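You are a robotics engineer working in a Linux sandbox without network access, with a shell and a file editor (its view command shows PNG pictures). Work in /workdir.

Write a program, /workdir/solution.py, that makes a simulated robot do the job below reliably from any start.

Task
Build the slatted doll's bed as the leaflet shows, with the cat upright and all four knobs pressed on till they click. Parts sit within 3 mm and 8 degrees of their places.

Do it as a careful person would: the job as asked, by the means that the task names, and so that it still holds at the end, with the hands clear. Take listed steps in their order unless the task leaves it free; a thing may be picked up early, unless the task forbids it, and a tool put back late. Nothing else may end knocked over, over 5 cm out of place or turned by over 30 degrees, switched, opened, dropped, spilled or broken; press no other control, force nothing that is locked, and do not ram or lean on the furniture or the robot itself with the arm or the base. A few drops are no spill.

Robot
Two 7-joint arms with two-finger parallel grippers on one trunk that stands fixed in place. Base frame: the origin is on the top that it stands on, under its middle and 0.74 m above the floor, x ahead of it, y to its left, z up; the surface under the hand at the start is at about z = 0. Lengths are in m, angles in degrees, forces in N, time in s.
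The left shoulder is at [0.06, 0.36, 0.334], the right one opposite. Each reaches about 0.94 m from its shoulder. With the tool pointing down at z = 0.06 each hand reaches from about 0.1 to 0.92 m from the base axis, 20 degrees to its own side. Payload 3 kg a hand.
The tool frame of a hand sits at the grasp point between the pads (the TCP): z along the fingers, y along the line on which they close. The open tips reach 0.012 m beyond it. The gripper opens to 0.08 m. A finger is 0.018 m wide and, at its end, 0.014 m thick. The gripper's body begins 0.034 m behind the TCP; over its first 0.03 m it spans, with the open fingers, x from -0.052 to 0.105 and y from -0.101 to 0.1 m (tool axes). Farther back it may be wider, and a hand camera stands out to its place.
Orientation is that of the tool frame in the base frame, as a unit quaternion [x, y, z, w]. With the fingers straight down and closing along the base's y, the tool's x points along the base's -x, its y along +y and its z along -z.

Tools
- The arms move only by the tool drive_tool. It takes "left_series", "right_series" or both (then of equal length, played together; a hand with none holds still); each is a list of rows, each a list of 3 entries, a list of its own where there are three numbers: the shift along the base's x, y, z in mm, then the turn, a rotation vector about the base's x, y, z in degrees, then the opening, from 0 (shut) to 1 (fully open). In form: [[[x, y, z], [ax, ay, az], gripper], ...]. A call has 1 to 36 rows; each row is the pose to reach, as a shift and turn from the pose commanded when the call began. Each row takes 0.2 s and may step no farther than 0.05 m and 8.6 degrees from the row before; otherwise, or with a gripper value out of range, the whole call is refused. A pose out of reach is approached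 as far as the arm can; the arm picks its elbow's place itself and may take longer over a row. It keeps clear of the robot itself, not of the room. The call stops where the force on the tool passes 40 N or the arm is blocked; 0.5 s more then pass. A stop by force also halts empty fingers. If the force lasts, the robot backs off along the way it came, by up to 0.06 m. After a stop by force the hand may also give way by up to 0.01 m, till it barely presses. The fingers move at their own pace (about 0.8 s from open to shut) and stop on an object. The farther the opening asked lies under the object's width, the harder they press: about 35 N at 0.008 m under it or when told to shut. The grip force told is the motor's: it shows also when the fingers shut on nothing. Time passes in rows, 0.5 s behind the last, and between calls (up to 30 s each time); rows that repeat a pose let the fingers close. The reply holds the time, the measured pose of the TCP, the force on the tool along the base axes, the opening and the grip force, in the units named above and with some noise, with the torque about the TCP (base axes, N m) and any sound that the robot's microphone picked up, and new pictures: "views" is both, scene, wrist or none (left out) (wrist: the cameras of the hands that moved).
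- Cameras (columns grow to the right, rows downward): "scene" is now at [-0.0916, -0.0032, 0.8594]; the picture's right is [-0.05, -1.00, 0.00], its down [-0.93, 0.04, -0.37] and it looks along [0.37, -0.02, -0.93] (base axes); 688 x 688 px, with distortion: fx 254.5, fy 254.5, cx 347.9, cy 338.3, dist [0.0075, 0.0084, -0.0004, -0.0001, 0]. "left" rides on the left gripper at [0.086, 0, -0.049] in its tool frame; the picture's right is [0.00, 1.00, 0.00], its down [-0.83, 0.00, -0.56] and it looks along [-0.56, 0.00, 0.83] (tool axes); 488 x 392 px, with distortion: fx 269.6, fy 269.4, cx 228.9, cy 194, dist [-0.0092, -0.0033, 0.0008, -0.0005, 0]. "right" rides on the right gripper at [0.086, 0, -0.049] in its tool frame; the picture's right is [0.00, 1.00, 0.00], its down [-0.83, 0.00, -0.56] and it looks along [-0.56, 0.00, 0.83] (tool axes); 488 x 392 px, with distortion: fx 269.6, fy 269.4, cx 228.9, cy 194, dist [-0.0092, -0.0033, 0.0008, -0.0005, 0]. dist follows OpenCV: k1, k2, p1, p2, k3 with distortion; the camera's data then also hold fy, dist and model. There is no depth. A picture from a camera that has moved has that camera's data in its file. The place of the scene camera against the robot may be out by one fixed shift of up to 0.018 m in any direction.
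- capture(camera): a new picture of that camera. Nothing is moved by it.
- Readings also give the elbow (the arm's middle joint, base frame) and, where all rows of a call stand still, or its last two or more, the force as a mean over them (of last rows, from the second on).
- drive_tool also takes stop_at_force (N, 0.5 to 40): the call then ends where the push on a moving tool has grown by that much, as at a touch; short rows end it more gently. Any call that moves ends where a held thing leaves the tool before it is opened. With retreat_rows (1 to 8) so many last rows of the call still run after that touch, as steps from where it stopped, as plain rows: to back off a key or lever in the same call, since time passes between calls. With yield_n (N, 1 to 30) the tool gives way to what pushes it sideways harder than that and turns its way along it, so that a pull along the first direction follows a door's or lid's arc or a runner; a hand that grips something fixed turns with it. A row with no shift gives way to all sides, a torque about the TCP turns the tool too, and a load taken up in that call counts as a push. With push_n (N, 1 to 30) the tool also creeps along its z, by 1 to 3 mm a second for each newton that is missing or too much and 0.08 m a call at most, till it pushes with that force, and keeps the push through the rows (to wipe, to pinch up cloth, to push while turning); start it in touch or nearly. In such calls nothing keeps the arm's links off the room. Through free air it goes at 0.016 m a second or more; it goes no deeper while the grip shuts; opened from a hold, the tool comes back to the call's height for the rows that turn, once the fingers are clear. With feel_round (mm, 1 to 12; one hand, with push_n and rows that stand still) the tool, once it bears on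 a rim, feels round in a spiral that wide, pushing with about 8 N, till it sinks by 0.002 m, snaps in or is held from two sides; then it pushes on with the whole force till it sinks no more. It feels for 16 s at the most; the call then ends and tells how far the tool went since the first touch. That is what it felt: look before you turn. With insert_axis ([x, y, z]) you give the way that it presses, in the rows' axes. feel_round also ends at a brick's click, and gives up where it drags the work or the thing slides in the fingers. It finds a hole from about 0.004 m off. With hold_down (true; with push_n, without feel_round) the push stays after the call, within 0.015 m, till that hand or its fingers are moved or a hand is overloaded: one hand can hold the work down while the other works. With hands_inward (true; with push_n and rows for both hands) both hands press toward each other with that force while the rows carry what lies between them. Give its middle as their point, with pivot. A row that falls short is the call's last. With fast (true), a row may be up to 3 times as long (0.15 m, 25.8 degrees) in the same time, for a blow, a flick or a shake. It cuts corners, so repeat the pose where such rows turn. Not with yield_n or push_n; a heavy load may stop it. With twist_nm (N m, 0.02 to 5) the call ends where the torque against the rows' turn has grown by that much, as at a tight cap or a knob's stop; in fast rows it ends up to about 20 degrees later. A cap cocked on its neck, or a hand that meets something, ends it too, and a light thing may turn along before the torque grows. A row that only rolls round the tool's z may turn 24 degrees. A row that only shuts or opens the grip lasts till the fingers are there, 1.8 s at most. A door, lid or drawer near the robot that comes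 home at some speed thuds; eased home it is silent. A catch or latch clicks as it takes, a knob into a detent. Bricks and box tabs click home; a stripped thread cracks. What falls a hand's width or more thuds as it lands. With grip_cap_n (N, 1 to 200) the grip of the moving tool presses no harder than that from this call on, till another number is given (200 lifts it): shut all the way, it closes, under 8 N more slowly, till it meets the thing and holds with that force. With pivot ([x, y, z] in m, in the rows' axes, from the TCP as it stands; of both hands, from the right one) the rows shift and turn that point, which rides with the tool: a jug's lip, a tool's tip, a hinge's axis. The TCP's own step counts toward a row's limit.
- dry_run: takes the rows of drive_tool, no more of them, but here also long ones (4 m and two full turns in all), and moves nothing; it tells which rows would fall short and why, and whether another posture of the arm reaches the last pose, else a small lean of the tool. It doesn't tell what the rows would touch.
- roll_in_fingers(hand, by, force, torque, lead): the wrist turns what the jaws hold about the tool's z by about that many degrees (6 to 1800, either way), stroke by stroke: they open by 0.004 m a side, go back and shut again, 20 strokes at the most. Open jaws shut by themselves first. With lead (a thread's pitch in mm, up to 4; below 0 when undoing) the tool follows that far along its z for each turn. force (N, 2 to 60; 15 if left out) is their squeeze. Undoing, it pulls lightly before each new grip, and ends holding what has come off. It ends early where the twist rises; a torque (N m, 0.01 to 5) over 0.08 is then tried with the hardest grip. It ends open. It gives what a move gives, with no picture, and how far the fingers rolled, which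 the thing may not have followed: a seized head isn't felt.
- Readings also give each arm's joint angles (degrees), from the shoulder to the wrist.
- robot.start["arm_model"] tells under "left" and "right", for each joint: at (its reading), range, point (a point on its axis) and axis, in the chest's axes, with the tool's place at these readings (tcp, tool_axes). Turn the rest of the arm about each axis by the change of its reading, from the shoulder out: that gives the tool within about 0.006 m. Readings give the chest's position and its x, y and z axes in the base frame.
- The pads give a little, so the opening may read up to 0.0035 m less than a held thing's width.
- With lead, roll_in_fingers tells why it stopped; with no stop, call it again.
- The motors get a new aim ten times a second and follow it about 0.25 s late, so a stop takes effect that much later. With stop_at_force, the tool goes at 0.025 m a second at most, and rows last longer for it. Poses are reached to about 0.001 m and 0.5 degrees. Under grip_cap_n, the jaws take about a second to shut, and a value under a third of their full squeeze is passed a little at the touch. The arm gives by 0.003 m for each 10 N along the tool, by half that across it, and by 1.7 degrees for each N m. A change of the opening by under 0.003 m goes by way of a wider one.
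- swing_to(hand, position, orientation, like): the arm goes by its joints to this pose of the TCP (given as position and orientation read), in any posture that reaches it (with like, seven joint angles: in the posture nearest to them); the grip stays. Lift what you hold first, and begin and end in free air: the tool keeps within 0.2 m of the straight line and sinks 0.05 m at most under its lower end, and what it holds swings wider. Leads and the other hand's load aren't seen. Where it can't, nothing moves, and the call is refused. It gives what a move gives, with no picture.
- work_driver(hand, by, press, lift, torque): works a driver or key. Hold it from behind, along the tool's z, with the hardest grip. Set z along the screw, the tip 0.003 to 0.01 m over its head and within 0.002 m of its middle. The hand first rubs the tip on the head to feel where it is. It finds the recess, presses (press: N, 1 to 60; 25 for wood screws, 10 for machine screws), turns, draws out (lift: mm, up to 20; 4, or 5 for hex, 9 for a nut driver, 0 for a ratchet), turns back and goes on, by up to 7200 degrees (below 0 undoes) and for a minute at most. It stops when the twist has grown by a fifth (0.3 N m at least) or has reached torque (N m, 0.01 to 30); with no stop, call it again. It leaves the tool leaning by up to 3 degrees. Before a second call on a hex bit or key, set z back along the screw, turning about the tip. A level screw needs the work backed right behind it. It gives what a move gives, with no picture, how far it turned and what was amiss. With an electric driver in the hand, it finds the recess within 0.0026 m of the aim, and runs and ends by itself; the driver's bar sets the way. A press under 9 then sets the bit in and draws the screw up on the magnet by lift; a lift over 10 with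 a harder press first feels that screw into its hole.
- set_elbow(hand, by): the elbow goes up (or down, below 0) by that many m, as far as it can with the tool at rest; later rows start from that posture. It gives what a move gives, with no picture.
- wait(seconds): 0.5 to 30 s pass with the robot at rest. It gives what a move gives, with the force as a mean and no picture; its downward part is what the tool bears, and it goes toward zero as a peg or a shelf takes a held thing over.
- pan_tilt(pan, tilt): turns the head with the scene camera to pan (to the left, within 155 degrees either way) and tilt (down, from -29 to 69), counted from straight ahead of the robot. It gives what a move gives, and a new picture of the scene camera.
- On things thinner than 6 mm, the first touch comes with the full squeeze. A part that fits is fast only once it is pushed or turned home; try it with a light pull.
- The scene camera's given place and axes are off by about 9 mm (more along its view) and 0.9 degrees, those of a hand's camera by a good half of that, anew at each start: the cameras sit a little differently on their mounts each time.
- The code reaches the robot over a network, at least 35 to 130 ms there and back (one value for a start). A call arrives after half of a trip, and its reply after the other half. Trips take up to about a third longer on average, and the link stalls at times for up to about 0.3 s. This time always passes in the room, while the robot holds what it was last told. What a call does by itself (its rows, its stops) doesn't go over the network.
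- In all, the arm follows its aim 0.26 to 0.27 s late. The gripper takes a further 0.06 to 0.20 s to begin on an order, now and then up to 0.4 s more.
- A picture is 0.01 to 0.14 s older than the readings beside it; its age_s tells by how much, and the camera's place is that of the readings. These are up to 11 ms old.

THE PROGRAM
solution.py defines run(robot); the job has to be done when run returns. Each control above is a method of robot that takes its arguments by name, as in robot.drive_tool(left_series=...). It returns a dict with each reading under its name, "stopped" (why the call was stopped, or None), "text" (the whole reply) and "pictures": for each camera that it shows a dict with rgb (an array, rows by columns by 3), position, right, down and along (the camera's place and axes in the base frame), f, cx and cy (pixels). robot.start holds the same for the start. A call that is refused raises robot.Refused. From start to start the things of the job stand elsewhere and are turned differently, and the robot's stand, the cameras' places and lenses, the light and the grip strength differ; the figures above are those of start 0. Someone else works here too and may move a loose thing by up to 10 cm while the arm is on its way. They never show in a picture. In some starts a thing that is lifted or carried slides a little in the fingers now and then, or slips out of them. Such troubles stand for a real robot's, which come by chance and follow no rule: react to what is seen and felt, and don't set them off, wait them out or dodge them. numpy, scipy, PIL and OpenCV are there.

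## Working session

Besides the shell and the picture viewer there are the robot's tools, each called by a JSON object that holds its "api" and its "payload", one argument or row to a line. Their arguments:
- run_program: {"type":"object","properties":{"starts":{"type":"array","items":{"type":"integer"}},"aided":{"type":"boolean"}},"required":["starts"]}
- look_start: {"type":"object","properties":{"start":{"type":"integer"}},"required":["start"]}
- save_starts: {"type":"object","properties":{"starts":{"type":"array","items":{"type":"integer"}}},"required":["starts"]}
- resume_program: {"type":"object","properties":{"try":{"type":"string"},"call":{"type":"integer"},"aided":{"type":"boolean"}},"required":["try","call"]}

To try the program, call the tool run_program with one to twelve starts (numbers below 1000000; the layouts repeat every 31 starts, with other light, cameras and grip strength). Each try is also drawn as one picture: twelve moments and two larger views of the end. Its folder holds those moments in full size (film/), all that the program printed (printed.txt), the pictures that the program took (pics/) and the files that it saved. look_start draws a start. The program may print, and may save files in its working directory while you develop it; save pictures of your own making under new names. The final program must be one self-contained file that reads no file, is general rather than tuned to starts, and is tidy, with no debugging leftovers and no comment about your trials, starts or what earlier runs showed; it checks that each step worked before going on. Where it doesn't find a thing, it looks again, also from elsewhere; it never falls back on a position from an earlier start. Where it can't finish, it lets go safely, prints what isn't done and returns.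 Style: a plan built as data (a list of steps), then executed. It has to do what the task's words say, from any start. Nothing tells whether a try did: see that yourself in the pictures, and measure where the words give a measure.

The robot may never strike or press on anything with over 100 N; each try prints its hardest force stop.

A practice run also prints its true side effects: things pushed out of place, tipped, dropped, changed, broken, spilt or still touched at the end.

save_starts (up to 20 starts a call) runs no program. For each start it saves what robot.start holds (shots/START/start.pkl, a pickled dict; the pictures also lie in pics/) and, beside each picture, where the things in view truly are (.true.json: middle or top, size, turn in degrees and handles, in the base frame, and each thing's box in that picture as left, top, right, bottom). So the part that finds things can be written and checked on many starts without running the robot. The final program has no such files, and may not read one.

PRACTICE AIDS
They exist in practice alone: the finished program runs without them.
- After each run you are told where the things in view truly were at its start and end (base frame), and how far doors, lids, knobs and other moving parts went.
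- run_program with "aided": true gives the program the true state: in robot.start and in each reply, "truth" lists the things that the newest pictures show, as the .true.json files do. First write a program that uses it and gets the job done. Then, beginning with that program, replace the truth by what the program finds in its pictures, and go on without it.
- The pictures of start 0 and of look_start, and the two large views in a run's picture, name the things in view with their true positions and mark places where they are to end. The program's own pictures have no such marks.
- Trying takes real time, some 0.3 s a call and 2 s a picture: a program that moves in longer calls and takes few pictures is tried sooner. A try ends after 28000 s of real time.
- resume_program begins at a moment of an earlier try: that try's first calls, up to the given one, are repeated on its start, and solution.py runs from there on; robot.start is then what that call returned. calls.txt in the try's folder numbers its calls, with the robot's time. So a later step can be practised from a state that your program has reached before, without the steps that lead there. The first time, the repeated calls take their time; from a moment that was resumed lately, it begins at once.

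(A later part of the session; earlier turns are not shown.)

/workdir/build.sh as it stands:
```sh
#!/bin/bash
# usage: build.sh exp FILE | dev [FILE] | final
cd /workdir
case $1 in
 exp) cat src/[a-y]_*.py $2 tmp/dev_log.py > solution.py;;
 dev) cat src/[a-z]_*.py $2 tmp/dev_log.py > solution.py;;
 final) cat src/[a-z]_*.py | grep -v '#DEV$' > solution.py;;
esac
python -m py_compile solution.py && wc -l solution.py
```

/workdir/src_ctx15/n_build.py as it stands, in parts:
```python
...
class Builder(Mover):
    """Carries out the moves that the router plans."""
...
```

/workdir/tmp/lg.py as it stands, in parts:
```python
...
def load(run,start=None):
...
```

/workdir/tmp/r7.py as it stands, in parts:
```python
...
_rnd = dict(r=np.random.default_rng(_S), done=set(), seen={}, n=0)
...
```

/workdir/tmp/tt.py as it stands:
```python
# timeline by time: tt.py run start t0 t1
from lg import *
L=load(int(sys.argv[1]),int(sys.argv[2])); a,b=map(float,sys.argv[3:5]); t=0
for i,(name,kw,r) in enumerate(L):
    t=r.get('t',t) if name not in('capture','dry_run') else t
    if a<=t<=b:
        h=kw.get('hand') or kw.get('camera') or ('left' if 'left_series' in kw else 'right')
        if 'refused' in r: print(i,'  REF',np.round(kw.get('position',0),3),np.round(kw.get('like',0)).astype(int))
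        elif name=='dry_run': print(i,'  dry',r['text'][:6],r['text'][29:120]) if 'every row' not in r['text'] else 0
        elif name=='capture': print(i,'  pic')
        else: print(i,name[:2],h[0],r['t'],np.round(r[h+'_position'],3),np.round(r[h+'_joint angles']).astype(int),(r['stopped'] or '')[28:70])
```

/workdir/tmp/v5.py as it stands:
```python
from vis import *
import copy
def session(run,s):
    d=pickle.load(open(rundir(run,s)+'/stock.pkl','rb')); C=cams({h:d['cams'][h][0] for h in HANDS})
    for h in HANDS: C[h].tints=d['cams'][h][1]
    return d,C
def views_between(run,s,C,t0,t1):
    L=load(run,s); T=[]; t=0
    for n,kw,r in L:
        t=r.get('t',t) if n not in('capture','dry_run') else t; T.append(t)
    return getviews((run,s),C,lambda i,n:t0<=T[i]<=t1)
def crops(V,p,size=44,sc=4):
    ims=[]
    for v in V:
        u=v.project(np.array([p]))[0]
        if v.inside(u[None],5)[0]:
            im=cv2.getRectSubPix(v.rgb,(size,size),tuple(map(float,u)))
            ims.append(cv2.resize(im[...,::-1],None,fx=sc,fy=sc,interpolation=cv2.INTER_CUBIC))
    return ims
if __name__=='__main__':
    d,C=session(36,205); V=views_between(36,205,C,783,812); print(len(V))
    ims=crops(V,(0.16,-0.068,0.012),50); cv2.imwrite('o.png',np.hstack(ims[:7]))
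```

```bash
cd /workdir/tmp && python tt.py 40 18924 670 730; cat v8.py; cat lg.py; python - <<'E'
import sys
sys.argv=['x']
from lg import *
L=load(40,18924)
for i,(n,kw,r) in enumerate(L):
    if n=='drive_tool' and 680<r.get('t',0)<725: print(i,r['t'],r['left_position'],r['left_ft_force'],r['left_ft_torque'],r['left_grip_width'],r['stopped'])
E
```

```text
363 sw r 671.3 [0.336 0.091 0.209] [ 71   8 -10 128 -13  47 -70] 
364   pic
365 sw r 674.5 [0.356 0.164 0.199] [  56   19    5  114   -2   48 -168] 
366   pic
367 sw r 691.8 [ 0.626 -0.403  0.426] [  23   -5  -24  113  -13   63 -107] 
368 sw r 694.2 [ 0.191 -0.861  0.462] [  0 -31 -62 112 -26  78 -45] 
369 sw l 696.8 [0.587 0.409 0.382] [ 25 -11 -27 125 -13  57 -83] 
370 sw l 698.7 [ 0.324 -0.06   0.161] [  52    7    5  138   -1   35 -121] 
371 sw l 700.5 [ 0.325 -0.06   0.101] [  55   16    3  138   -2   26 -121] 
372   pic
373 sw l 701.4 [ 0.325 -0.06   0.101] [  55   16    3  138   -2   26 -121] 
374 dr l 703.8 [ 0.325 -0.061  0.062] [  55   22    3  137   -2   21 -120] 
375 dr l 704.8 [ 0.325 -0.061  0.062] [  55   22    3  137   -2   21 -120] 
376 dr l 709.2 [ 0.316 -0.111  0.062] [  57   26    4  129   -4   25 -116] ): the force on the tool changed by as muc
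377 dr l 710.2 [ 0.316 -0.11   0.061] [  57   26    4  130   -4   25 -116] 
378 dr l 711.8 [ 0.316 -0.111  0.102] [  56   20    5  130   -3   30 -116] 
379 sw l 713.0 [ 0.317 -0.11   0.162] [  55   13    6  130   -2   37 -117] 
380 sw l 714.4 [ 0.39  -0.023  0.23 ] [ 48   1   0 134   8  45 -88] 
381   pic
382 sw l 717.9 [ 0.243 -0.023  0.23 ] [ 63 -15   2 153  -1  36  16] 
383   pic
384 sw l 719.2 [ 0.233 -0.034  0.19 ] [ 58  -9   8 158 -11  20  34] 
385   pic
386 sw l 725.4 [ 0.326 -0.187  0.21 ] [  37   21   28  112  -13   51 -190] 
387   pic
388 sw l 726.9 [ 0.399 -0.188  0.19 ] [  53   32    6   92    0   68 -165] 
389   pic
390 sw l 729.3 [ 0.393 -0.028  0.19 ] [  35    6   12  135   18   40 -100] 
391   pic
from v5 import *
run,s,t0,t1=map(int,sys.argv[1:5])
d,C=session(run,s); V=views_between(run,s,C,t0,t1); ims=[v.rgb[...,::-1] for v in V][:9]; print(len(V))
while len(ims)%3: ims.append(0*ims[0])
cv2.imwrite('o.png',np.vstack([np.hstack(ims[k:k+3]) for k in range(0,len(ims),3)]))
import pickle,sys,numpy as np,glob
sys.path.insert(0,'/workdir')
np.set_printoptions(precision=4,suppress=True,linewidth=170)
def rundir(run,start=None):
    return sorted(glob.glob(f'/workdir/runs/{int(run):03d}_*' if start is None else f'/workdir/runs/{int(run):03d}_start{start}'))[0]
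def load(run,start=None):
    if isinstance(run,tuple): run,start=run
    out=[]
    with open(rundir(run,start)+'/log.pkl','rb') as f:
        while True:
            try: out.append(pickle.load(f))
            except Exception: break
    return out
374 703.8 [0.3247, -0.0609, 0.0621] [1.7, 0.1, -0.1] [0.0, -0.03, -0.03] 0.0239 None
375 704.8 [0.3247, -0.0609, 0.062] [0.5, 1.0, 0.5] [-0.02, -0.02, -0.03] 0.0187 None
376 709.2 [0.3163, -0.1112, 0.0619] [-0.8, -2.1, 0.0] [-0.02, -0.02, -0.04] 0.0187 stopped in row 19 (left hand): the force on the tool changed by as much as was asked; the commanded pose now lies on the row's line, as far along as the tool got
377 710.2 [0.3164, -0.1099, 0.0607] [-1.0, -0.5, -0.1] [0.02, 0.01, 0.02] 0.0238 None
378 711.8 [0.3162, -0.1108, 0.1017] [-0.8, -0.7, 0.0] [0.0, 0.01, 0.01] 0.0238 None
```

```bash
cd /workdir/tmp && python v8.py 40 18924 700 730
```

```text
7
```

View /workdir/tmp/o.png

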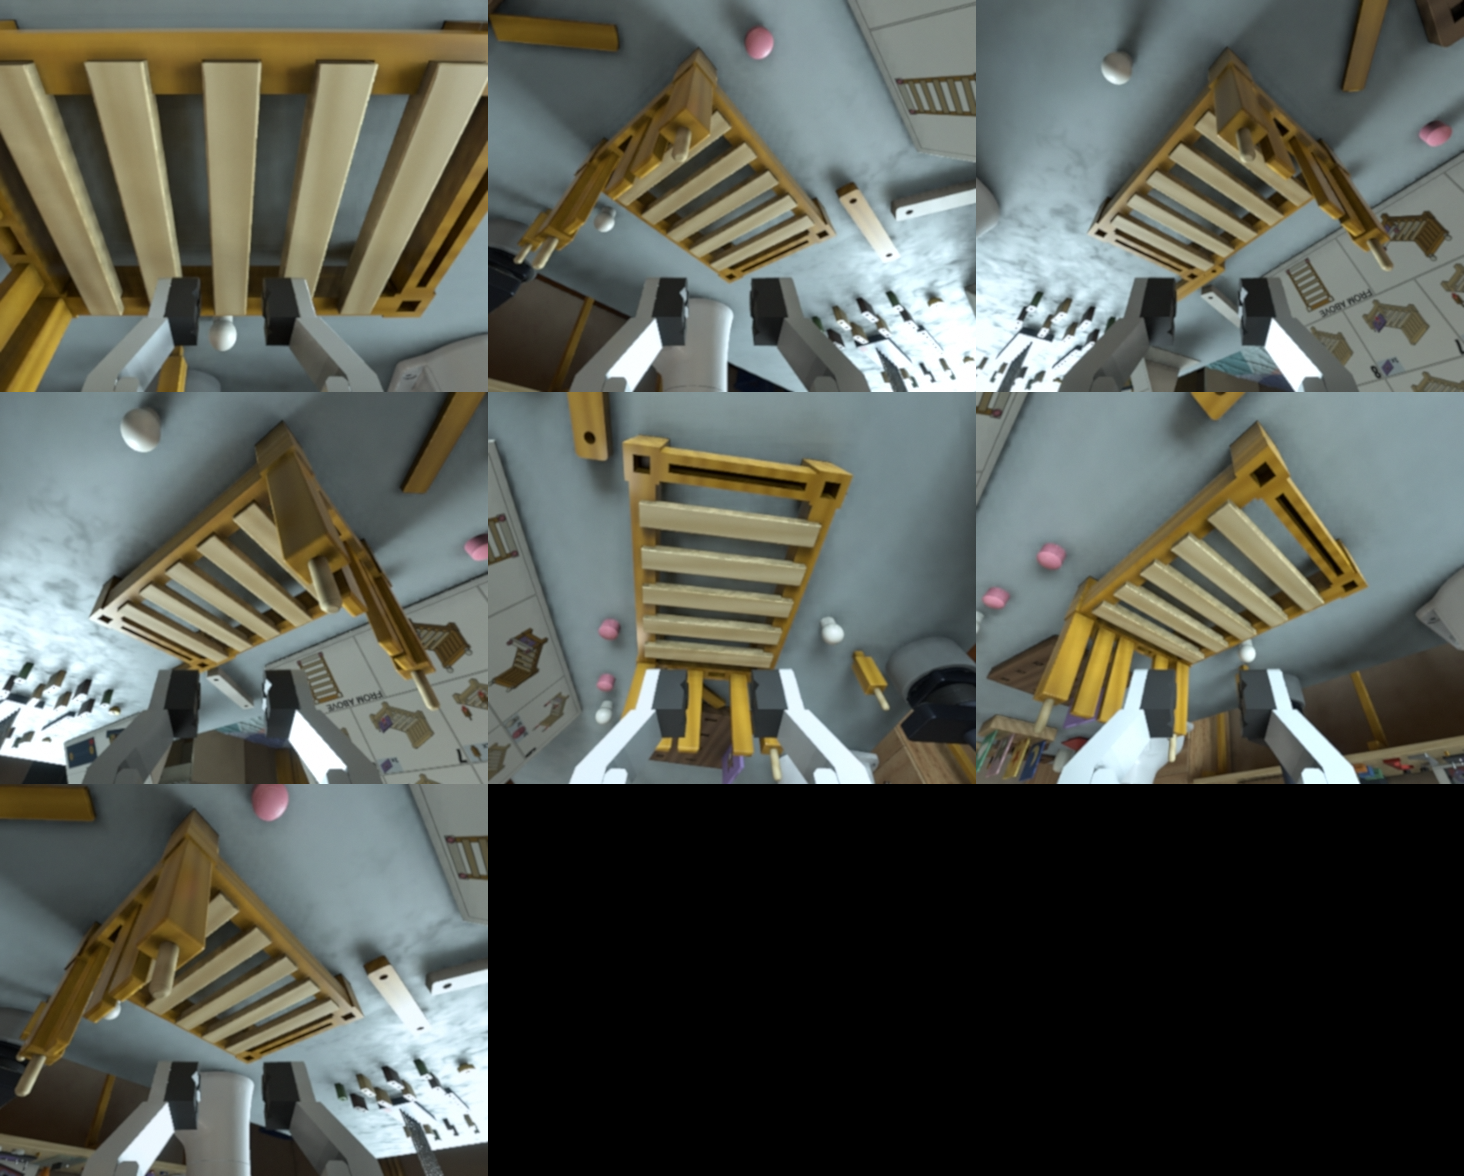

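```bash
cd /workdir && cat tmp/r7.py && cat tmp/dev_log.py && ls -la --time-style=full-iso runs/038_start16436 runs/037_start15624 | head -40
```

```text
np.set_printoptions(suppress=True, linewidth=200)
def dump(b):
    import pickle
    B = b.bench
    pickle.dump(dict(frame=B.frame.at, holder=B.holder and B.holder.at, leaflets=[l.at for l in B.leaflets], loose=[(p.kind.name, p.at) for p in B.loose], clutter=((B.clutter+B.foreign).where, (B.clutter+B.foreign).half), cams={h: (c.mount_error, c.tints) for h, c in b.rig.cameras.items()}), open('stock.pkl', 'wb'))

import os, pickle
_S = int(os.getcwd().split('start')[-1].split('/')[0])
_SETS = [(SLAT, CAP), (PANEL, LATH), (TALL_POST, FOOT_RAIL), (SLAT, BALL), (PANEL, SHORT_POST), (SLAT, HEAD_RAIL),
         (TALL_POST, LATH), (SLAT, SHORT_POST), (PANEL, BALL), (SLAT, LATH), (TALL_POST, CAP), (SLAT, FOOT_RAIL)]
_KINDS = _SETS[(_S // 31) % 12]
_go = Builder.go_above
_rnd = dict(r=np.random.default_rng(_S), done=set(), seen={}, n=0)
def _go_above(self, stance):
    hand, r = stance.hand, _rnd['r']
    held = self.held[hand]
    if held and held.kind in _KINDS and held.kind not in _rnd['done']:
        n = _rnd['seen'][held.kind] = _rnd['seen'].get(held.kind, 0) + 1
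        if r.uniform() < 1 / max(1, KIT[held.kind] + 1 - n):
            _rnd['done'].add(held.kind)
            self.park(OTHER[hand])
            way = [self.rig.joints(hand)] + self.arm(hand).way(self.rig.joints(hand), stance.above, self.random)
            P = link_poses(hand, np.array(way))[:, 6, :3, 3]
            d = np.append(0, np.linalg.norm(np.diff(P, axis=0), axis=1).cumsum()); u = r.uniform(0.005, 0.12 if held.kind in SOCKETS else 0.5) * d[-1]
            k = np.searchsorted(d, u)
            for q in way[1:k]: self.rig.swing(hand, q)
            self.rig.swing(hand, way[k - 1] + (u - d[k - 1]) / (d[k] - d[k - 1]) * (way[k] - way[k - 1]))
            self.rig.set_jaws(hand, 0.06)
            note(" LETGO", end="")
            raise Dropped(hand)
    _go(self, stance)
Builder.go_above = _go_above
_choose = Builder.choose
def _choose_saving(self, steps):
    B = self.bench
    if _rnd['done']:
        _rnd['n'] += 1
        pickle.dump(dict(t=self.rig.reading['t'], step=len(PLAN) - len(steps), frame=B.frame.at, holder=B.holder and B.holder.at, home=B.holder_home, leaflets=[l.at for l in B.leaflets], loose=[(p.kind.name, p.at, p.in_holder) for p in B.loose], built=[(p.kind.name, p.at) for p in B.built], clutter=(B.clutter.where, B.clutter.half), foreign=(B.foreign.where, B.foreign.half)), open('bench%04d.pkl' % self.rig.reading['t'], 'wb'))
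    return _choose(self, steps)
Builder.choose = _choose_saving


# ---- dev logging
import pickle as _pickle, time as _time
class _Log:
    def __init__(self, robot):
        self._r = robot; self.start = robot.start; self.Refused = robot.Refused
        self._f = open('log.pkl', 'wb'); self._n = 0
        _pickle.dump(('start', {}, robot.start), self._f); self._f.flush()
    def __getattr__(self, name):
        fn = getattr(self._r, name)
        def call(**kw):
            try:
                out = fn(**kw)
            except self.Refused as e:
                _pickle.dump((name, kw, {'refused': str(e)}), self._f); self._f.flush()
                raise
            self._n += 1
            _pickle.dump((name, kw, out), self._f); self._f.flush()
            return out
        return call
_run = run
def run(robot):
    return _run(_Log(robot))
runs/037_start15624:
total 97264
drwxr-xr-x   4 agent agent     4096 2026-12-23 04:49:37.165916901 +0000 .
drwxr-xr-x 171 agent agent     4096 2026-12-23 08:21:25.994452938 +0000 ..
-rw-r--r--   1 agent agent     8853 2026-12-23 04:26:23.980143999 +0000 bench0155.pkl
-rw-r--r--   1 agent agent     8853 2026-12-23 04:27:28.300805334 +0000 bench0199.pkl
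-rw-r--r--   1 agent agent     8853 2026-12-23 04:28:51.937010666 +0000 bench0264.pkl
-rw-r--r--   1 agent agent     8852 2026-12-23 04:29:32.790540036 +0000 bench0299.pkl
-rw-r--r--   1 agent agent     8851 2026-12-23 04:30:12.237727331 +0000 bench0329.pkl
-rw-r--r--   1 agent agent     8850 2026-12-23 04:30:58.423771516 +0000 bench0367.pkl
-rw-r--r--   1 agent agent     8849 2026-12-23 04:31:46.484214801 +0000 bench0409.pkl
-rw-r--r--   1 agent agent     8848 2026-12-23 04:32:30.045293179 +0000 bench0447.pkl
-rw-r--r--   1 agent agent     8683 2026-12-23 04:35:16.906960457 +0000 bench0560.pkl
-rw-r--r--   1 agent agent     8848 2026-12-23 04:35:42.673751887 +0000 bench0589.pkl
-rw-r--r--   1 agent agent     8847 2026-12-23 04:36:20.083372125 +0000 bench0628.pkl
-rw-r--r--   1 agent agent     8846 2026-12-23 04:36:55.542123637 +0000 bench0665.pkl
-rw-r--r--   1 agent agent     8845 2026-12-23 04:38:02.611919369 +0000 bench0722.pkl
-rw-r--r--   1 agent agent     8844 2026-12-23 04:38:43.213319339 +0000 bench0766.pkl
-rw-r--r--   1 agent agent     8844 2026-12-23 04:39:15.419791185 +0000 bench0803.pkl
-rw-r--r--   1 agent agent     8843 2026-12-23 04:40:39.120976723 +0000 bench0879.pkl
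-rw-r--r--   1 agent agent     8842 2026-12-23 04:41:20.462394702 +0000 bench0918.pkl
-rw-r--r--   1 agent agent     8841 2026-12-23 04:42:12.352216947 +0000 bench0966.pkl
-rw-r--r--   1 agent agent     8840 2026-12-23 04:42:58.452324280 +0000 bench1009.pkl
-rw-r--r--   1 agent agent     8840 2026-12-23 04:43:32.743066827 +0000 bench1049.pkl
-rw-r--r--   1 agent agent     8839 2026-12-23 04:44:14.317434853 +0000 bench1094.pkl
-rw-r--r--   1 agent agent     8838 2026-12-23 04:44:55.023347868 +0000 bench1126.pkl
-rw-r--r--   1 agent agent     8837 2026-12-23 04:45:45.252488095 +0000 bench1165.pkl
-rw-r--r--   1 agent agent     8837 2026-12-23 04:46:49.940984244 +0000 bench1218.pkl
-rw-r--r--   1 agent agent     8835 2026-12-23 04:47:49.638786353 +0000 bench1262.pkl
-rw-r--r--   1 agent agent    14146 1970-01-01 00:00:00.000000000 +0000 calls.txt
drwxr-xr-x   2 agent agent     4096 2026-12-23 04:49:36.341916866 +0000 film
-rw-r--r--   1 agent agent  1129553 1970-01-01 00:00:00.000000000 +0000 film.png
-rw-r--r--   1 agent agent 97940086 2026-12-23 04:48:34.491001184 +0000 log.pkl
-rw-r--r--   1 agent agent     6621 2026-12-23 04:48:27.244680191 +0000 log.txt
drwxr-xr-x   2 agent agent    12288 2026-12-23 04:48:16.235295186 +0000 pics
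-rw-r--r--   1 agent agent       18 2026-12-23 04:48:34.493914257 +0000 printed.txt
-rw-r--r--   1 agent agent   145100 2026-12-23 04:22:20.691912286 +0000 solution.py
-rw-r--r--   1 agent agent     9353 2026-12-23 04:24:52.042058550 +0000 stock.pkl

runs/038_start16436:
```

```bash
cd /workdir && python - <<'E'
s=open('tmp/r7.py').read()
if '_T0' not in s:
    s=s.replace("_choose = Builder.choose\n","_choose = Builder.choose\nimport time as _tm\n_T0 = _tm.time()\n").replace("    B = self.bench\n    if _rnd['done']:","    B = self.bench\n    if _tm.time() - _T0 > 4300: raise RuntimeError('test time is up')\n    if _rnd['done']:")
    open('tmp/r7.py','w').write(s)
print([31*(612+i)+l for i,l in enumerate((18,19,21,22,24,26,27,1,9,13,20,29))])
E
./build.sh dev tmp/r7.py; df -h /workdir | tail -1
```

```text
[18990, 19022, 19055, 19087, 19120, 19153, 19185, 19190, 19229, 19264, 19302, 19342]
2921 solution.py
/dev/vda        252G   16G   66G  20% /
```

{"api": "run_program", "payload": {
  "starts": [18990,19022,19055,19087,19120,19153,19185,19190,19229,19264,19302,19342]
}}

```text
start 18990: the program ran to its end; ended at 1704 s after 839 calls; force stops 0; side effects: none; picture: runs/041_start18990/film.png
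truly, at the start (base frame, m): doll bed frame middle [0.355, 0.047, 0.025], turned -92.0 degrees; bed lath middle [0.133, -0.102, 0.006], turned 7.0 degrees; bed lath middle [0.265, -0.125, 0.006], turned 87.0 degrees; bed lath middle [0.249, -0.371, 0.006], turned 89.0 degrees; bed lath middle [0.246, -0.213, 0.006], turned -97.0 degrees; bed lath middle [0.199, -0.289, 0.006], turned -84.0 degrees; headboard slat middle [0.332, 0.451, 0.06], turned -103.0 degrees; headboard slat middle [0.321, 0.4, 0.06], turned -103.0 degrees; headboard slat middle [0.309, 0.349, 0.06], turned -103.0 degrees; headboard slat middle [0.297, 0.299, 0.06], turned -103.0 degrees; footboard panel middle [0.255, 0.392, 0.04], turned -103.0 degrees; tall bed post middle [0.393, 0.437, 0.069], turned -103.0 degrees; tall bed post middle [0.381, 0.386, 0.069], turned -103.0 degrees; head rail middle [0.447, -0.209, 0.008], turned 1.0 degrees; short bed post middle [0.159, 0.213, 0.043], turned 122.0 degrees; foot rail middle [0.548, -0.29, 0.008], turned -34.0 degrees
truly, at the end (base frame, m): doll bed frame middle [0.356, 0.044, 0.025], turned -91.0 degrees; bed lath middle [0.354, -0.036, 0.05], turned 89.0 degrees; bed lath middle [0.354, 0.004, 0.05], turned -91.0 degrees; bed lath middle [0.355, 0.044, 0.05], turned 89.0 degrees; bed lath middle [0.357, 0.084, 0.05], turned 89.0 degrees; bed lath middle [0.358, 0.124, 0.05], turned -91.0 degrees; headboard slat middle [0.371, 0.161, 0.088], turned 89.0 degrees; headboard slat middle [0.398, 0.16, 0.088], turned -91.0 degrees; headboard slat middle [0.345, 0.162, 0.088], turned 89.0 degrees; footboard panel middle [0.354, -0.073, 0.068], turned 179.0 degrees; tall bed post middle [0.43, 0.159, 0.098], turned -2.0 degrees; tall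 bed post middle [0.286, 0.162, 0.098], turned 89.0 degrees; head rail middle [0.358, 0.161, 0.143], turned -91.0 degrees; short bed post middle [0.425, -0.074, 0.078], turned 179.0 degrees; short bed post middle [0.282, -0.072, 0.078], turned 179.0 degrees; foot rail middle [0.354, -0.073, 0.103], turned 89.0 degrees
The bed is built.

start 19022: the program ran to its end; ended at 1183 s after 632 calls; force stops 0; side effects: none; picture: runs/041_start19022/film.png
truly, at the start (base frame, m): doll bed frame middle [0.315, 0.07, 0.025], turned -90.0 degrees; bed lath middle [0.154, 0.046, 0.006], turned -19.0 degrees; bed lath middle [0.301, -0.167, 0.006], turned -89.0 degrees; bed lath middle [0.286, -0.224, 0.006], turned -93.0 degrees; bed lath middle [0.268, -0.266, 0.006], turned -90.0 degrees; bed lath middle [0.29, -0.342, 0.006], turned -105.0 degrees; headboard slat middle [0.292, 0.408, 0.06], turned -95.0 degrees; headboard slat middle [0.287, 0.356, 0.06], turned -95.0 degrees; headboard slat middle [0.283, 0.304, 0.06], turned -95.0 degrees; headboard slat middle [0.278, 0.252, 0.06], turned -95.0 degrees; footboard panel middle [0.223, 0.338, 0.04], turned -95.0 degrees; tall bed post middle [0.353, 0.402, 0.069], turned -95.0 degrees; tall bed post middle [0.349, 0.35, 0.069], turned -95.0 degrees; head rail middle [0.415, -0.299, 0.008], turned 176.0 degrees; short bed post middle [0.49, 0.472, 0.043], turned 103.0 degrees; short bed post middle [0.436, 0.348, 0.043], turned -146.0 degrees
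truly, at the end (base frame, m): doll bed frame middle [0.315, 0.068, 0.025], turned -90.0 degrees; bed lath middle [0.316, 0.108, 0.05], turned 90.0 degrees; bed lath middle [0.315, 0.148, 0.05], turned -90.0 degrees; bed lath middle [0.315, -0.011, 0.05], turned 90.0 degrees; bed lath middle [0.316, 0.068, 0.05], turned 90.0 degrees; bed lath middle [0.315, 0.029, 0.05], turned 90.0 degrees; headboard slat middle [0.329, 0.185, 0.088], turned 90.0 degrees; headboard slat middle [0.301, 0.186, 0.088], turned -90.0 degrees; headboard slat middle [0.275, 0.185, 0.088], turned 90.0 degrees; headboard slat middle [0.356, 0.185, 0.088], turned -90.0 degrees; footboard panel middle [0.316, -0.049, 0.068], turned 0.0 degrees; tall bed post middle [0.387, 0.185, 0.098], turned 180.0 degrees; tall bed post middle [0.243, 0.185, 0.098], turned -180.0 degrees; head rail middle [0.315, 0.184, 0.143], turned -90.0 degrees; short bed post middle [0.243, -0.049, 0.078], turned 90.0 degrees; foot rail middle [0.315, -0.049, 0.103], turned 90.0 degrees
The bed is built.

start 19055: the program ran to its end; ended at 1252 s after 619 calls; force stops 0; side effects: none; picture: runs/041_start19055/film.png
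truly, at the start (base frame, m): doll bed frame middle [0.343, 0.335, 0.025], turned -93.0 degrees; bed lath middle [0.435, 0.071, 0.006], turned -9.0 degrees; bed lath middle [0.078, 0.219, 0.006], turned -135.0 degrees; bed lath middle [0.281, 0.077, 0.006], turned -84.0 degrees; bed lath middle [0.322, 0.004, 0.006], turned -92.0 degrees; bed lath middle [0.288, -0.054, 0.006], turned 103.0 degrees; headboard slat middle [0.258, 0.644, 0.06], turned -78.0 degrees; headboard slat middle [0.269, 0.594, 0.06], turned -78.0 degrees; tall bed post middle [0.296, 0.759, 0.069], turned -78.0 degrees; tall bed post middle [0.307, 0.708, 0.069], turned -78.0 degrees; head rail middle [0.543, 0.073, 0.008], turned 30.0 degrees; short bed post middle [0.328, 0.503, 0.043], turned -72.0 degrees; short bed post middle [0.194, 0.344, 0.043], turned 85.0 degrees; foot rail middle [0.478, 0.413, 0.008], turned -171.0 degrees; ball knob middle [0.183, 0.253, 0.017], turned -74.0 degrees; ball knob middle [0.451, 0.576, 0.017], turned 65.0 degrees
truly, at the end (base frame, m): doll bed frame middle [0.341, 0.333, 0.025], turned -92.0 degrees; bed lath middle [0.342, 0.372, 0.05], turned -92.0 degrees; bed lath middle [0.341, 0.333, 0.05], turned -92.0 degrees; bed lath middle [0.337, 0.253, 0.05], turned -92.0 degrees; bed lath middle [0.343, 0.412, 0.05], turned 88.0 degrees; bed lath middle [0.339, 0.293, 0.05], turned 88.0 degrees; headboard slat middle [0.385, 0.448, 0.088], turned -92.0 degrees; headboard slat middle [0.358, 0.449, 0.088], turned 87.0 degrees; headboard slat middle [0.331, 0.45, 0.088], turned -92.0 degrees; headboard slat middle [0.304, 0.451, 0.088], turned -92.0 degrees; footboard panel middle [0.336, 0.216, 0.068], turned 178.0 degrees; tall bed post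 middle [0.417, 0.447, 0.098], turned -92.0 degrees; tall bed post middle [0.273, 0.452, 0.098], turned -1.0 degrees; head rail middle [0.345, 0.45, 0.143], turned 88.0 degrees; short bed post middle [0.265, 0.219, 0.078], turned 178.0 degrees; short bed post middle [0.408, 0.214, 0.078], turned 178.0 degrees
The bed is built.

start 19087: the program ran to its end; ended at 160 s after 68 calls; force stops 1, the hardest at 40 N; side effects: night light leaflet was pushed out of place; picture: runs/041_start19087/film.png
truly, at the start (base frame, m): doll bed frame middle [0.262, -0.07, 0.025], turned -92.0 degrees; bed lath middle [0.586, -0.393, 0.006], turned -179.0 degrees; bed lath middle [0.043, -0.193, 0.006], turned 4.0 degrees; bed lath middle [0.29, -0.302, 0.006], turned -161.0 degrees; bed lath middle [0.235, -0.416, 0.006], turned -84.0 degrees; bed lath middle [0.284, -0.482, 0.006], turned -102.0 degrees; headboard slat middle [0.236, 0.27, 0.06], turned -101.0 degrees; headboard slat middle [0.226, 0.219, 0.06], turned -101.0 degrees; headboard slat middle [0.216, 0.168, 0.06], turned -101.0 degrees; headboard slat middle [0.207, 0.117, 0.06], turned -101.0 degrees; footboard panel middle [0.161, 0.209, 0.04], turned -101.0 degrees; tall bed post middle [0.297, 0.258, 0.069], turned -101.0 degrees; tall bed post middle [0.287, 0.207, 0.069], turned -101.0 degrees; head rail middle [0.377, -0.306, 0.008], turned -1.0 degrees; short bed post middle [0.082, -0.074, 0.043], turned 103.0 degrees; short bed post middle [0.448, 0.251, 0.043], turned -100.0 degrees
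truly, at the end (base frame, m): doll bed frame middle [0.262, -0.07, 0.025], turned -92.0 degrees; bed lath middle [0.586, -0.393, 0.006], turned -179.0 degrees; bed lath middle [0.043, -0.193, 0.006], turned 4.0 degrees; bed lath middle [0.29, -0.302, 0.006], turned -161.0 degrees; bed lath middle [0.235, -0.416, 0.006], turned -84.0 degrees; bed lath middle [0.284, -0.482, 0.006], turned -102.0 degrees; headboard slat middle [0.236, 0.27, 0.06], turned -101.0 degrees; headboard slat middle [0.226, 0.219, 0.06], turned -101.0 degrees; headboard slat middle [0.216, 0.168, 0.06], turned -101.0 degrees; headboard slat middle [0.207, 0.117, 0.06], turned -101.0 degrees; footboard panel middle [0.161, 0.209, 0.04], turned -101.0 degrees; tall bed post middle [0.297, 0.258, 0.069], turned -101.0 degrees; tall bed post middle [0.287, 0.207, 0.069], turned -101.0 degrees; head rail middle [0.377, -0.306, 0.008], turned -1.0 degrees; short bed post middle [0.082, -0.074, 0.043], turned 103.0 degrees; short bed post middle [0.448, 0.251, 0.043], turned -100.0 degrees
Stopped: the left hand ran into something.
Not done: lay the laths in the frame; stand the tall posts at the head; stand the slats between them; put the head rail on; stand the short posts at the foot; stand the cat panel between them; put the foot rail on; press the ball knobs on at the head; press the flat knobs on at the foot.

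start 19120: the program ran to its end; ended at 1243 s after 670 calls; force stops 0; side effects: none; picture: runs/041_start19120/film.png
truly, at the start (base frame, m): doll bed frame middle [0.328, 0.034, 0.025], turned -95.0 degrees; bed lath middle [0.141, -0.081, 0.006], turned 126.0 degrees; bed lath middle [0.376, -0.132, 0.006], turned -88.0 degrees; bed lath middle [0.094, -0.17, 0.006], turned 82.0 degrees; bed lath middle [0.241, -0.29, 0.006], turned -76.0 degrees; bed lath middle [0.306, -0.364, 0.006], turned -77.0 degrees; headboard slat middle [0.318, 0.363, 0.06], turned -89.0 degrees; headboard slat middle [0.319, 0.311, 0.06], turned -89.0 degrees; headboard slat middle [0.32, 0.259, 0.06], turned -89.0 degrees; headboard slat middle [0.32, 0.207, 0.06], turned -89.0 degrees; footboard panel middle [0.257, 0.288, 0.04], turned -89.0 degrees; tall bed post middle [0.38, 0.364, 0.069], turned -89.0 degrees; tall bed post middle [0.381, 0.312, 0.069], turned -89.0 degrees; head rail middle [0.519, -0.423, 0.008], turned 116.0 degrees; short bed post middle [0.13, 0.147, 0.043], turned 37.0 degrees; short bed post middle [0.466, 0.159, 0.043], turned 139.0 degrees
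truly, at the end (base frame, m): doll bed frame middle [0.319, -0.026, 0.025], turned -93.0 degrees; bed lath middle [0.316, -0.106, 0.05], turned 87.0 degrees; bed lath middle [0.322, 0.015, 0.05], turned 87.0 degrees; bed lath middle [0.323, 0.054, 0.05], turned 87.0 degrees; bed lath middle [0.318, -0.066, 0.05], turned -93.0 degrees; bed lath middle [0.319, -0.026, 0.05], turned -93.0 degrees; footboard panel middle [0.314, -0.142, 0.068], turned 177.0 degrees; tall bed post middle [0.253, 0.095, 0.098], turned 178.0 degrees; tall bed post middle [0.397, 0.088, 0.098], turned -2.0 degrees; head rail middle [0.325, 0.092, 0.143], turned -92.0 degrees; short bed post middle [0.386, -0.146, 0.078], turned -3.0 degrees; short bed post middle [0.242, -0.14, 0.078], turned -93.0 degrees; foot rail middle [0.314, -0.143, 0.103], turned -92.0 degrees; ball knob middle [0.253, 0.095, 0.168], turned -160.0 degrees; ball knob middle [0.397, 0.088, 0.168], turned 22.0 degrees; flat knob middle [0.386, -0.146, 0.12], turned -59.0 degrees
The bed is built.

start 19153: the program ran to its end; ended at 1051 s after 557 calls; force stops 0; side effects: none; picture: runs/041_start19153/film.png
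truly, at the start (base frame, m): doll bed frame middle [0.254, 0.042, 0.025], turned 4.0 degrees; bed lath middle [0.321, -0.093, 0.006], turned -96.0 degrees; bed lath middle [0.303, -0.208, 0.006], turned -86.0 degrees; bed lath middle [0.143, -0.133, 0.006], turned -142.0 degrees; bed lath middle [0.267, -0.252, 0.006], turned -91.0 degrees; bed lath middle [0.274, -0.309, 0.006], turned -98.0 degrees; headboard slat middle [0.316, 0.419, 0.06], turned -88.0 degrees; headboard slat middle [0.318, 0.367, 0.06], turned -88.0 degrees; headboard slat middle [0.32, 0.315, 0.06], turned -88.0 degrees; headboard slat middle [0.322, 0.263, 0.06], turned -88.0 degrees; footboard panel middle [0.257, 0.342, 0.04], turned -88.0 degrees; tall bed post middle [0.378, 0.421, 0.069], turned -88.0 degrees; tall bed post middle [0.38, 0.369, 0.069], turned -88.0 degrees; head rail middle [0.428, -0.224, 0.008], turned 172.0 degrees; short bed post middle [0.454, 0.216, 0.043], turned -96.0 degrees; short bed post middle [0.377, 0.51, 0.043], turned -40.0 degrees
truly, at the end (base frame, m): doll bed frame middle [0.258, 0.038, 0.025], turned 5.0 degrees; bed lath middle [0.258, 0.038, 0.05], turned -175.0 degrees; bed lath middle [0.178, 0.03, 0.05], turned 5.0 degrees; bed lath middle [0.297, 0.042, 0.05], turned -175.0 degrees; bed lath middle [0.218, 0.035, 0.05], turned -175.0 degrees; bed lath middle [0.337, 0.045, 0.05], turned -175.0 degrees; headboard slat middle [0.138, 0.067, 0.088], turned -175.0 degrees; headboard slat middle [0.145, -0.014, 0.088], turned 5.0 degrees; headboard slat middle [0.143, 0.014, 0.088], turned -175.0 degrees; headboard slat middle [0.14, 0.04, 0.088], turned -174.0 degrees; footboard panel middle [0.374, 0.049, 0.068], turned -84.0 degrees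; tall bed post middle [0.134, 0.099, 0.098], turned -175.0 degrees; tall bed post middle [0.148, -0.045, 0.098], turned 95.0 degrees; head rail middle [0.141, 0.027, 0.143], turned -174.0 degrees; short bed post middle [0.367, 0.121, 0.078], turned -84.0 degrees; short bed post middle [0.381, -0.023, 0.078], turned -85.0 degrees
The bed is built.

start 19185: the program ran to its end; ended at 2012 s after 815 calls; force stops 0; side effects: none; picture: runs/041_start19185/film.png
truly, at the start (base frame, m): doll bed frame middle [0.315, 0.37, 0.025], turned -90.0 degrees; bed lath middle [0.149, 0.207, 0.006], turned 24.0 degrees; bed lath middle [0.287, 0.136, 0.006], turned -103.0 degrees; bed lath middle [0.303, 0.079, 0.006], turned -89.0 degrees; bed lath middle [0.208, 0.021, 0.006], turned -79.0 degrees; bed lath middle [0.287, -0.047, 0.006], turned 94.0 degrees; headboard slat middle [0.325, 0.72, 0.06], turned -90.0 degrees; headboard slat middle [0.325, 0.668, 0.06], turned -90.0 degrees; headboard slat middle [0.325, 0.616, 0.06], turned -90.0 degrees; headboard slat middle [0.325, 0.564, 0.06], turned -90.0 degrees; footboard panel middle [0.263, 0.645, 0.04], turned -90.0 degrees; tall bed post middle [0.387, 0.72, 0.069], turned -90.0 degrees; tall bed post middle [0.387, 0.668, 0.069], turned -90.0 degrees; head rail middle [0.473, 0.074, 0.008], turned -11.0 degrees; short bed post middle [0.208, 0.759, 0.043], turned -21.0 degrees; short bed post middle [0.153, 0.602, 0.043], turned 35.0 degrees
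truly, at the end (base frame, m): doll bed frame middle [0.38, 0.152, 0.025], turned -91.0 degrees; bed lath middle [0.381, 0.153, 0.05], turned 89.0 degrees; bed lath middle [0.381, 0.232, 0.05], turned -91.0 degrees; bed lath middle [0.379, 0.073, 0.05], turned -91.0 degrees; bed lath middle [0.381, 0.193, 0.05], turned -91.0 degrees; bed lath middle [0.379, 0.112, 0.05], turned -91.0 degrees; headboard slat middle [0.422, 0.269, 0.088], turned -91.0 degrees; headboard slat middle [0.395, 0.269, 0.088], turned -91.0 degrees; headboard slat middle [0.368, 0.27, 0.088], turned -91.0 degrees; headboard slat middle [0.341, 0.27, 0.088], turned -91.0 degrees; footboard panel middle [0.378, 0.036, 0.068], turned 179.0 degrees; tall bed post middle [0.454, 0.268, 0.098], turned -91.0 degrees; tall bed post middle [0.31, 0.27, 0.098], turned -91.0 degrees; head rail middle [0.382, 0.269, 0.143], turned 89.0 degrees; short bed post middle [0.45, 0.035, 0.078], turned 179.0 degrees; short bed post middle [0.307, 0.036, 0.078], turned -1.0 degrees
The bed is built.

start 19190: the program ran to its end; ended at 3612 s after 1802 calls; force stops 0; side effects: pillow mat leaflet was pushed out of place; picture: runs/041_start19190/film.png
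truly, at the start (base frame, m): doll bed frame middle [0.34, -0.029, 0.025], turned -90.0 degrees; bed lath middle [0.175, -0.034, 0.006], turned 180.0 degrees; bed lath middle [0.592, -0.279, 0.006], turned -120.0 degrees; bed lath middle [0.288, -0.337, 0.006], turned -94.0 degrees; bed lath middle [0.13, -0.249, 0.006], turned 93.0 degrees; bed lath middle [0.299, -0.396, 0.006], turned -100.0 degrees; headboard slat middle [0.292, 0.307, 0.06], turned -97.0 degrees; headboard slat middle [0.286, 0.255, 0.06], turned -97.0 degrees; headboard slat middle [0.279, 0.204, 0.06], turned -97.0 degrees; headboard slat middle [0.273, 0.152, 0.06], turned -97.0 degrees; footboard panel middle [0.221, 0.24, 0.04], turned -97.0 degrees; tall bed post middle [0.354, 0.299, 0.069], turned -97.0 degrees; tall bed post middle [0.347, 0.247, 0.069], turned -97.0 degrees; short bed post middle [0.447, 0.149, 0.043], turned -20.0 degrees; short bed post middle [0.251, 0.407, 0.043], turned -81.0 degrees; foot rail middle [0.446, -0.316, 0.008], turned -152.0 degrees
truly, at the end (base frame, m): doll bed frame middle [0.337, -0.024, 0.025], turned -90.0 degrees; bed lath middle [0.337, 0.016, 0.05], turned 90.0 degrees; bed lath middle [0.337, -0.024, 0.05], turned 90.0 degrees; bed lath middle [0.337, 0.056, 0.05], turned 90.0 degrees; bed lath middle [0.338, -0.063, 0.05], turned 90.0 degrees; bed lath middle [0.338, -0.103, 0.05], turned 90.0 degrees; headboard slat middle [0.378, 0.093, 0.088], turned -90.0 degrees; headboard slat middle [0.323, 0.094, 0.088], turned 90.0 degrees; headboard slat middle [0.296, 0.094, 0.088], turned -90.0 degrees; headboard slat middle [0.351, 0.093, 0.088], turned -90.0 degrees; footboard panel middle [0.338, -0.141, 0.068], turned 0.0 degrees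; tall bed post middle [0.409, 0.094, 0.098], turned 2.0 degrees; tall bed post middle [0.265, 0.093, 0.098], turned 0.0 degrees; head rail middle [0.337, 0.093, 0.143], turned -89.0 degrees; short bed post middle [0.265, -0.141, 0.078], turned -180.0 degrees; foot rail middle [0.337, -0.141, 0.103], turned -90.0 degrees
Stopped: test time is up.
Not done: press the ball knobs on at the head; press the flat knobs on at the foot.

start 19229: the program ran to its end; ended at 1469 s after 765 calls; force stops 0; side effects: none; picture: runs/041_start19229/film.png
truly, at the start (base frame, m): doll bed frame middle [0.314, 0.053, 0.025], turned -92.0 degrees; bed lath middle [0.269, -0.117, 0.006], turned -92.0 degrees; bed lath middle [0.098, -0.14, 0.006], turned 105.0 degrees; bed lath middle [0.332, -0.185, 0.006], turned -92.0 degrees; bed lath middle [0.125, -0.234, 0.006], turned -88.0 degrees; bed lath middle [0.516, -0.217, 0.006], turned -77.0 degrees; headboard slat middle [0.267, 0.396, 0.06], turned -93.0 degrees; headboard slat middle [0.264, 0.344, 0.06], turned -93.0 degrees; headboard slat middle [0.261, 0.292, 0.06], turned -93.0 degrees; headboard slat middle [0.258, 0.24, 0.06], turned -93.0 degrees; footboard panel middle [0.201, 0.325, 0.04], turned -93.0 degrees; tall bed post middle [0.329, 0.392, 0.069], turned -93.0 degrees; tall bed post middle [0.326, 0.34, 0.069], turned -93.0 degrees; head rail middle [0.461, -0.334, 0.008], turned -101.0 degrees; short bed post middle [0.179, 0.038, 0.043], turned -95.0 degrees; short bed post middle [0.337, 0.455, 0.043], turned -66.0 degrees
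truly, at the end (base frame, m): doll bed frame middle [0.265, -0.013, 0.025], turned -93.0 degrees; bed lath middle [0.262, -0.053, 0.05], turned 87.0 degrees; bed lath middle [0.269, 0.067, 0.05], turned 87.0 degrees; bed lath middle [0.26, -0.092, 0.05], turned 87.0 degrees; bed lath middle [0.267, 0.028, 0.05], turned -93.0 degrees; bed lath middle [0.265, -0.012, 0.05], turned 87.0 degrees; headboard slat middle [0.285, 0.103, 0.088], turned -93.0 degrees; headboard slat middle [0.231, 0.106, 0.088], turned -93.0 degrees; headboard slat middle [0.312, 0.102, 0.088], turned -93.0 degrees; footboard panel middle [0.258, -0.129, 0.068], turned 177.0 degrees; tall bed post middle [0.199, 0.108, 0.098], turned -3.0 degrees; tall bed post middle [0.343, 0.1, 0.098], turned 177.0 degrees; head rail middle [0.271, 0.104, 0.143], turned 87.0 degrees; short bed post middle [0.186, -0.126, 0.078], turned -93.0 degrees; short bed post middle [0.33, -0.134, 0.078], turned 177.0 degrees; foot rail middle [0.259, -0.13, 0.103], turned -93.0 degrees
The bed is built.

start 19264: the program ran to its end; ended at 1129 s after 599 calls; force stops 0; side effects: none; picture: runs/041_start19264/film.png
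truly, at the start (base frame, m): doll bed frame middle [0.255, -0.057, 0.025], turned 92.0 degrees; bed lath middle [0.277, -0.247, 0.006], turned -100.0 degrees; bed lath middle [0.253, -0.313, 0.006], turned 96.0 degrees; bed lath middle [0.305, -0.373, 0.006], turned -96.0 degrees; bed lath middle [0.271, -0.43, 0.006], turned -87.0 degrees; bed lath middle [0.299, -0.514, 0.006], turned -98.0 degrees; headboard slat middle [0.325, 0.27, 0.06], turned -90.0 degrees; headboard slat middle [0.325, 0.218, 0.06], turned -90.0 degrees; headboard slat middle [0.325, 0.166, 0.06], turned -90.0 degrees; headboard slat middle [0.325, 0.114, 0.06], turned -90.0 degrees; footboard panel middle [0.263, 0.195, 0.04], turned -90.0 degrees; tall bed post middle [0.387, 0.27, 0.069], turned -90.0 degrees; tall bed post middle [0.387, 0.218, 0.069], turned -90.0 degrees; head rail middle [0.607, -0.361, 0.008], turned -174.0 degrees; short bed post middle [0.398, 0.314, 0.043], turned -60.0 degrees; short bed post middle [0.153, 0.205, 0.043], turned 4.0 degrees
truly, at the end (base frame, m): doll bed frame middle [0.252, -0.055, 0.025], turned 92.0 degrees; bed lath middle [0.255, -0.135, 0.05], turned -88.0 degrees; bed lath middle [0.251, -0.015, 0.05], turned -88.0 degrees; bed lath middle [0.254, -0.094, 0.05], turned -88.0 degrees; bed lath middle [0.252, -0.055, 0.05], turned -88.0 degrees; bed lath middle [0.249, 0.025, 0.05], turned -88.0 degrees; headboard slat middle [0.27, -0.171, 0.088], turned -87.0 degrees; headboard slat middle [0.243, -0.172, 0.088], turned -88.0 degrees; headboard slat middle [0.216, -0.173, 0.088], turned -88.0 degrees; headboard slat middle [0.297, -0.17, 0.088], turned 92.0 degrees; tall bed post middle [0.329, -0.169, 0.098], turned -178.0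 degrees; tall bed post middle [0.184, -0.174, 0.098], turned 2.0 degrees; head rail middle [0.257, -0.172, 0.143], turned -88.0 degrees; short bed post middle [0.176, 0.059, 0.078], turned -178.0 degrees; foot rail middle [0.247, 0.062, 0.103], turned -88.0 degrees; ball knob middle [0.184, -0.174, 0.168], turned -101.0 degrees
The bed is built.

start 19302: the program ran to its end; ended at 1014 s after 569 calls; force stops 0; side effects: none; picture: runs/041_start19302/film.png
truly, at the start (base frame, m): doll bed frame middle [0.313, -0.037, 0.025], turned -89.0 degrees; bed lath middle [0.297, -0.468, 0.006], turned 94.0 degrees; bed lath middle [0.25, -0.205, 0.006], turned -92.0 degrees; bed lath middle [0.234, -0.291, 0.006], turned -78.0 degrees; bed lath middle [0.273, -0.366, 0.006], turned 92.0 degrees; bed lath middle [0.307, -0.417, 0.006], turned -94.0 degrees; headboard slat middle [0.25, 0.32, 0.06], turned -68.0 degrees; headboard slat middle [0.27, 0.272, 0.06], turned -68.0 degrees; headboard slat middle [0.289, 0.223, 0.06], turned -68.0 degrees; headboard slat middle [0.309, 0.175, 0.06], turned -68.0 degrees; footboard panel middle [0.221, 0.227, 0.04], turned -68.0 degrees; tall bed post middle [0.307, 0.343, 0.069], turned -68.0 degrees; tall bed post middle [0.327, 0.295, 0.069], turned -68.0 degrees; head rail middle [0.44, -0.317, 0.008], turned -3.0 degrees; short bed post middle [0.195, 0.069, 0.043], turned -65.0 degrees; short bed post middle [0.309, 0.405, 0.043], turned 66.0 degrees
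truly, at the end (base frame, m): doll bed frame middle [0.308, -0.038, 0.025], turned -89.0 degrees; bed lath middle [0.307, 0.042, 0.05], turned 91.0 degrees; bed lath middle [0.308, 0.002, 0.05], turned 91.0 degrees; bed lath middle [0.31, -0.118, 0.05], turned -89.0 degrees; bed lath middle [0.309, -0.078, 0.05], turned 91.0 degrees; bed lath middle [0.308, -0.038, 0.05], turned -89.0 degrees; footboard panel middle [0.31, -0.155, 0.068], turned 1.0 degrees; tall bed post middle [0.234, 0.077, 0.098], turned 1.0 degrees; tall bed post middle [0.378, 0.08, 0.098], turned 1.0 degrees; head rail middle [0.305, 0.078, 0.143], turned 91.0 degrees; short bed post middle [0.239, -0.157, 0.078], turned -89.0 degrees; short bed post middle [0.383, -0.153, 0.078], turned -89.0 degrees; foot rail middle [0.311, -0.156, 0.103], turned 91.0 degrees; ball knob middle [0.378, 0.08, 0.168], turned 165.0 degrees; ball knob middle [0.234, 0.077, 0.168], turned -65.0 degrees; flat knob middle [0.383, -0.153, 0.12], turned -125.0 degrees
The bed is built.

start 19342: the program ran to its end; ended at 1038 s after 589 calls; force stops 0; side effects: none; picture: runs/041_start19342/film.png
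truly, at the start (base frame, m): doll bed frame middle [0.315, -0.03, 0.025], turned -90.0 degrees; bed lath middle [0.307, -0.197, 0.006], turned -98.0 degrees; bed lath middle [0.226, -0.26, 0.006], turned -81.0 degrees; bed lath middle [0.281, -0.323, 0.006], turned -94.0 degrees; bed lath middle [0.133, -0.042, 0.006], turned 27.0 degrees; bed lath middle [0.251, -0.437, 0.006], turned 69.0 degrees; headboard slat middle [0.302, 0.301, 0.06], turned -89.0 degrees; headboard slat middle [0.303, 0.249, 0.06], turned -89.0 degrees; headboard slat middle [0.303, 0.197, 0.06], turned -89.0 degrees; headboard slat middle [0.304, 0.145, 0.06], turned -89.0 degrees; footboard panel middle [0.241, 0.225, 0.04], turned -89.0 degrees; tall bed post middle [0.364, 0.302, 0.069], turned -89.0 degrees; tall bed post middle [0.365, 0.25, 0.069], turned -89.0 degrees; head rail middle [0.418, -0.31, 0.008], turned 1.0 degrees; short bed post middle [0.262, 0.398, 0.043], turned 85.0 degrees; short bed post middle [0.446, 0.317, 0.043], turned 102.0 degrees
truly, at the end (base frame, m): doll bed frame middle [0.316, -0.032, 0.025], turned -90.0 degrees; bed lath middle [0.316, -0.032, 0.05], turned -90.0 degrees; bed lath middle [0.316, -0.112, 0.05], turned -90.0 degrees; bed lath middle [0.316, -0.072, 0.05], turned 90.0 degrees; bed lath middle [0.316, 0.007, 0.05], turned 90.0 degrees; bed lath middle [0.316, 0.048, 0.05], turned 90.0 degrees; footboard panel middle [0.315, -0.149, 0.068], turned 0.0 degrees; tall bed post middle [0.245, 0.084, 0.098], turned 180.0 degrees; head rail middle [0.316, 0.084, 0.143], turned -90.0 degrees; short bed post middle [0.388, -0.15, 0.078], turned 0.0 degrees; short bed post middle [0.244, -0.149, 0.078], turned 90.0 degrees; foot rail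 middle [0.316, -0.149, 0.103], turned -90.0 degrees; ball knob middle [0.245, 0.084, 0.168], turned 131.0 degrees; ball knob middle [0.388, 0.084, 0.168], turned 111.0 degrees; flat knob middle [0.244, -0.149, 0.12], turned -164.0 degrees; flat knob middle [0.388, -0.15, 0.12], turned 176.0 degrees
The bed is built.
```

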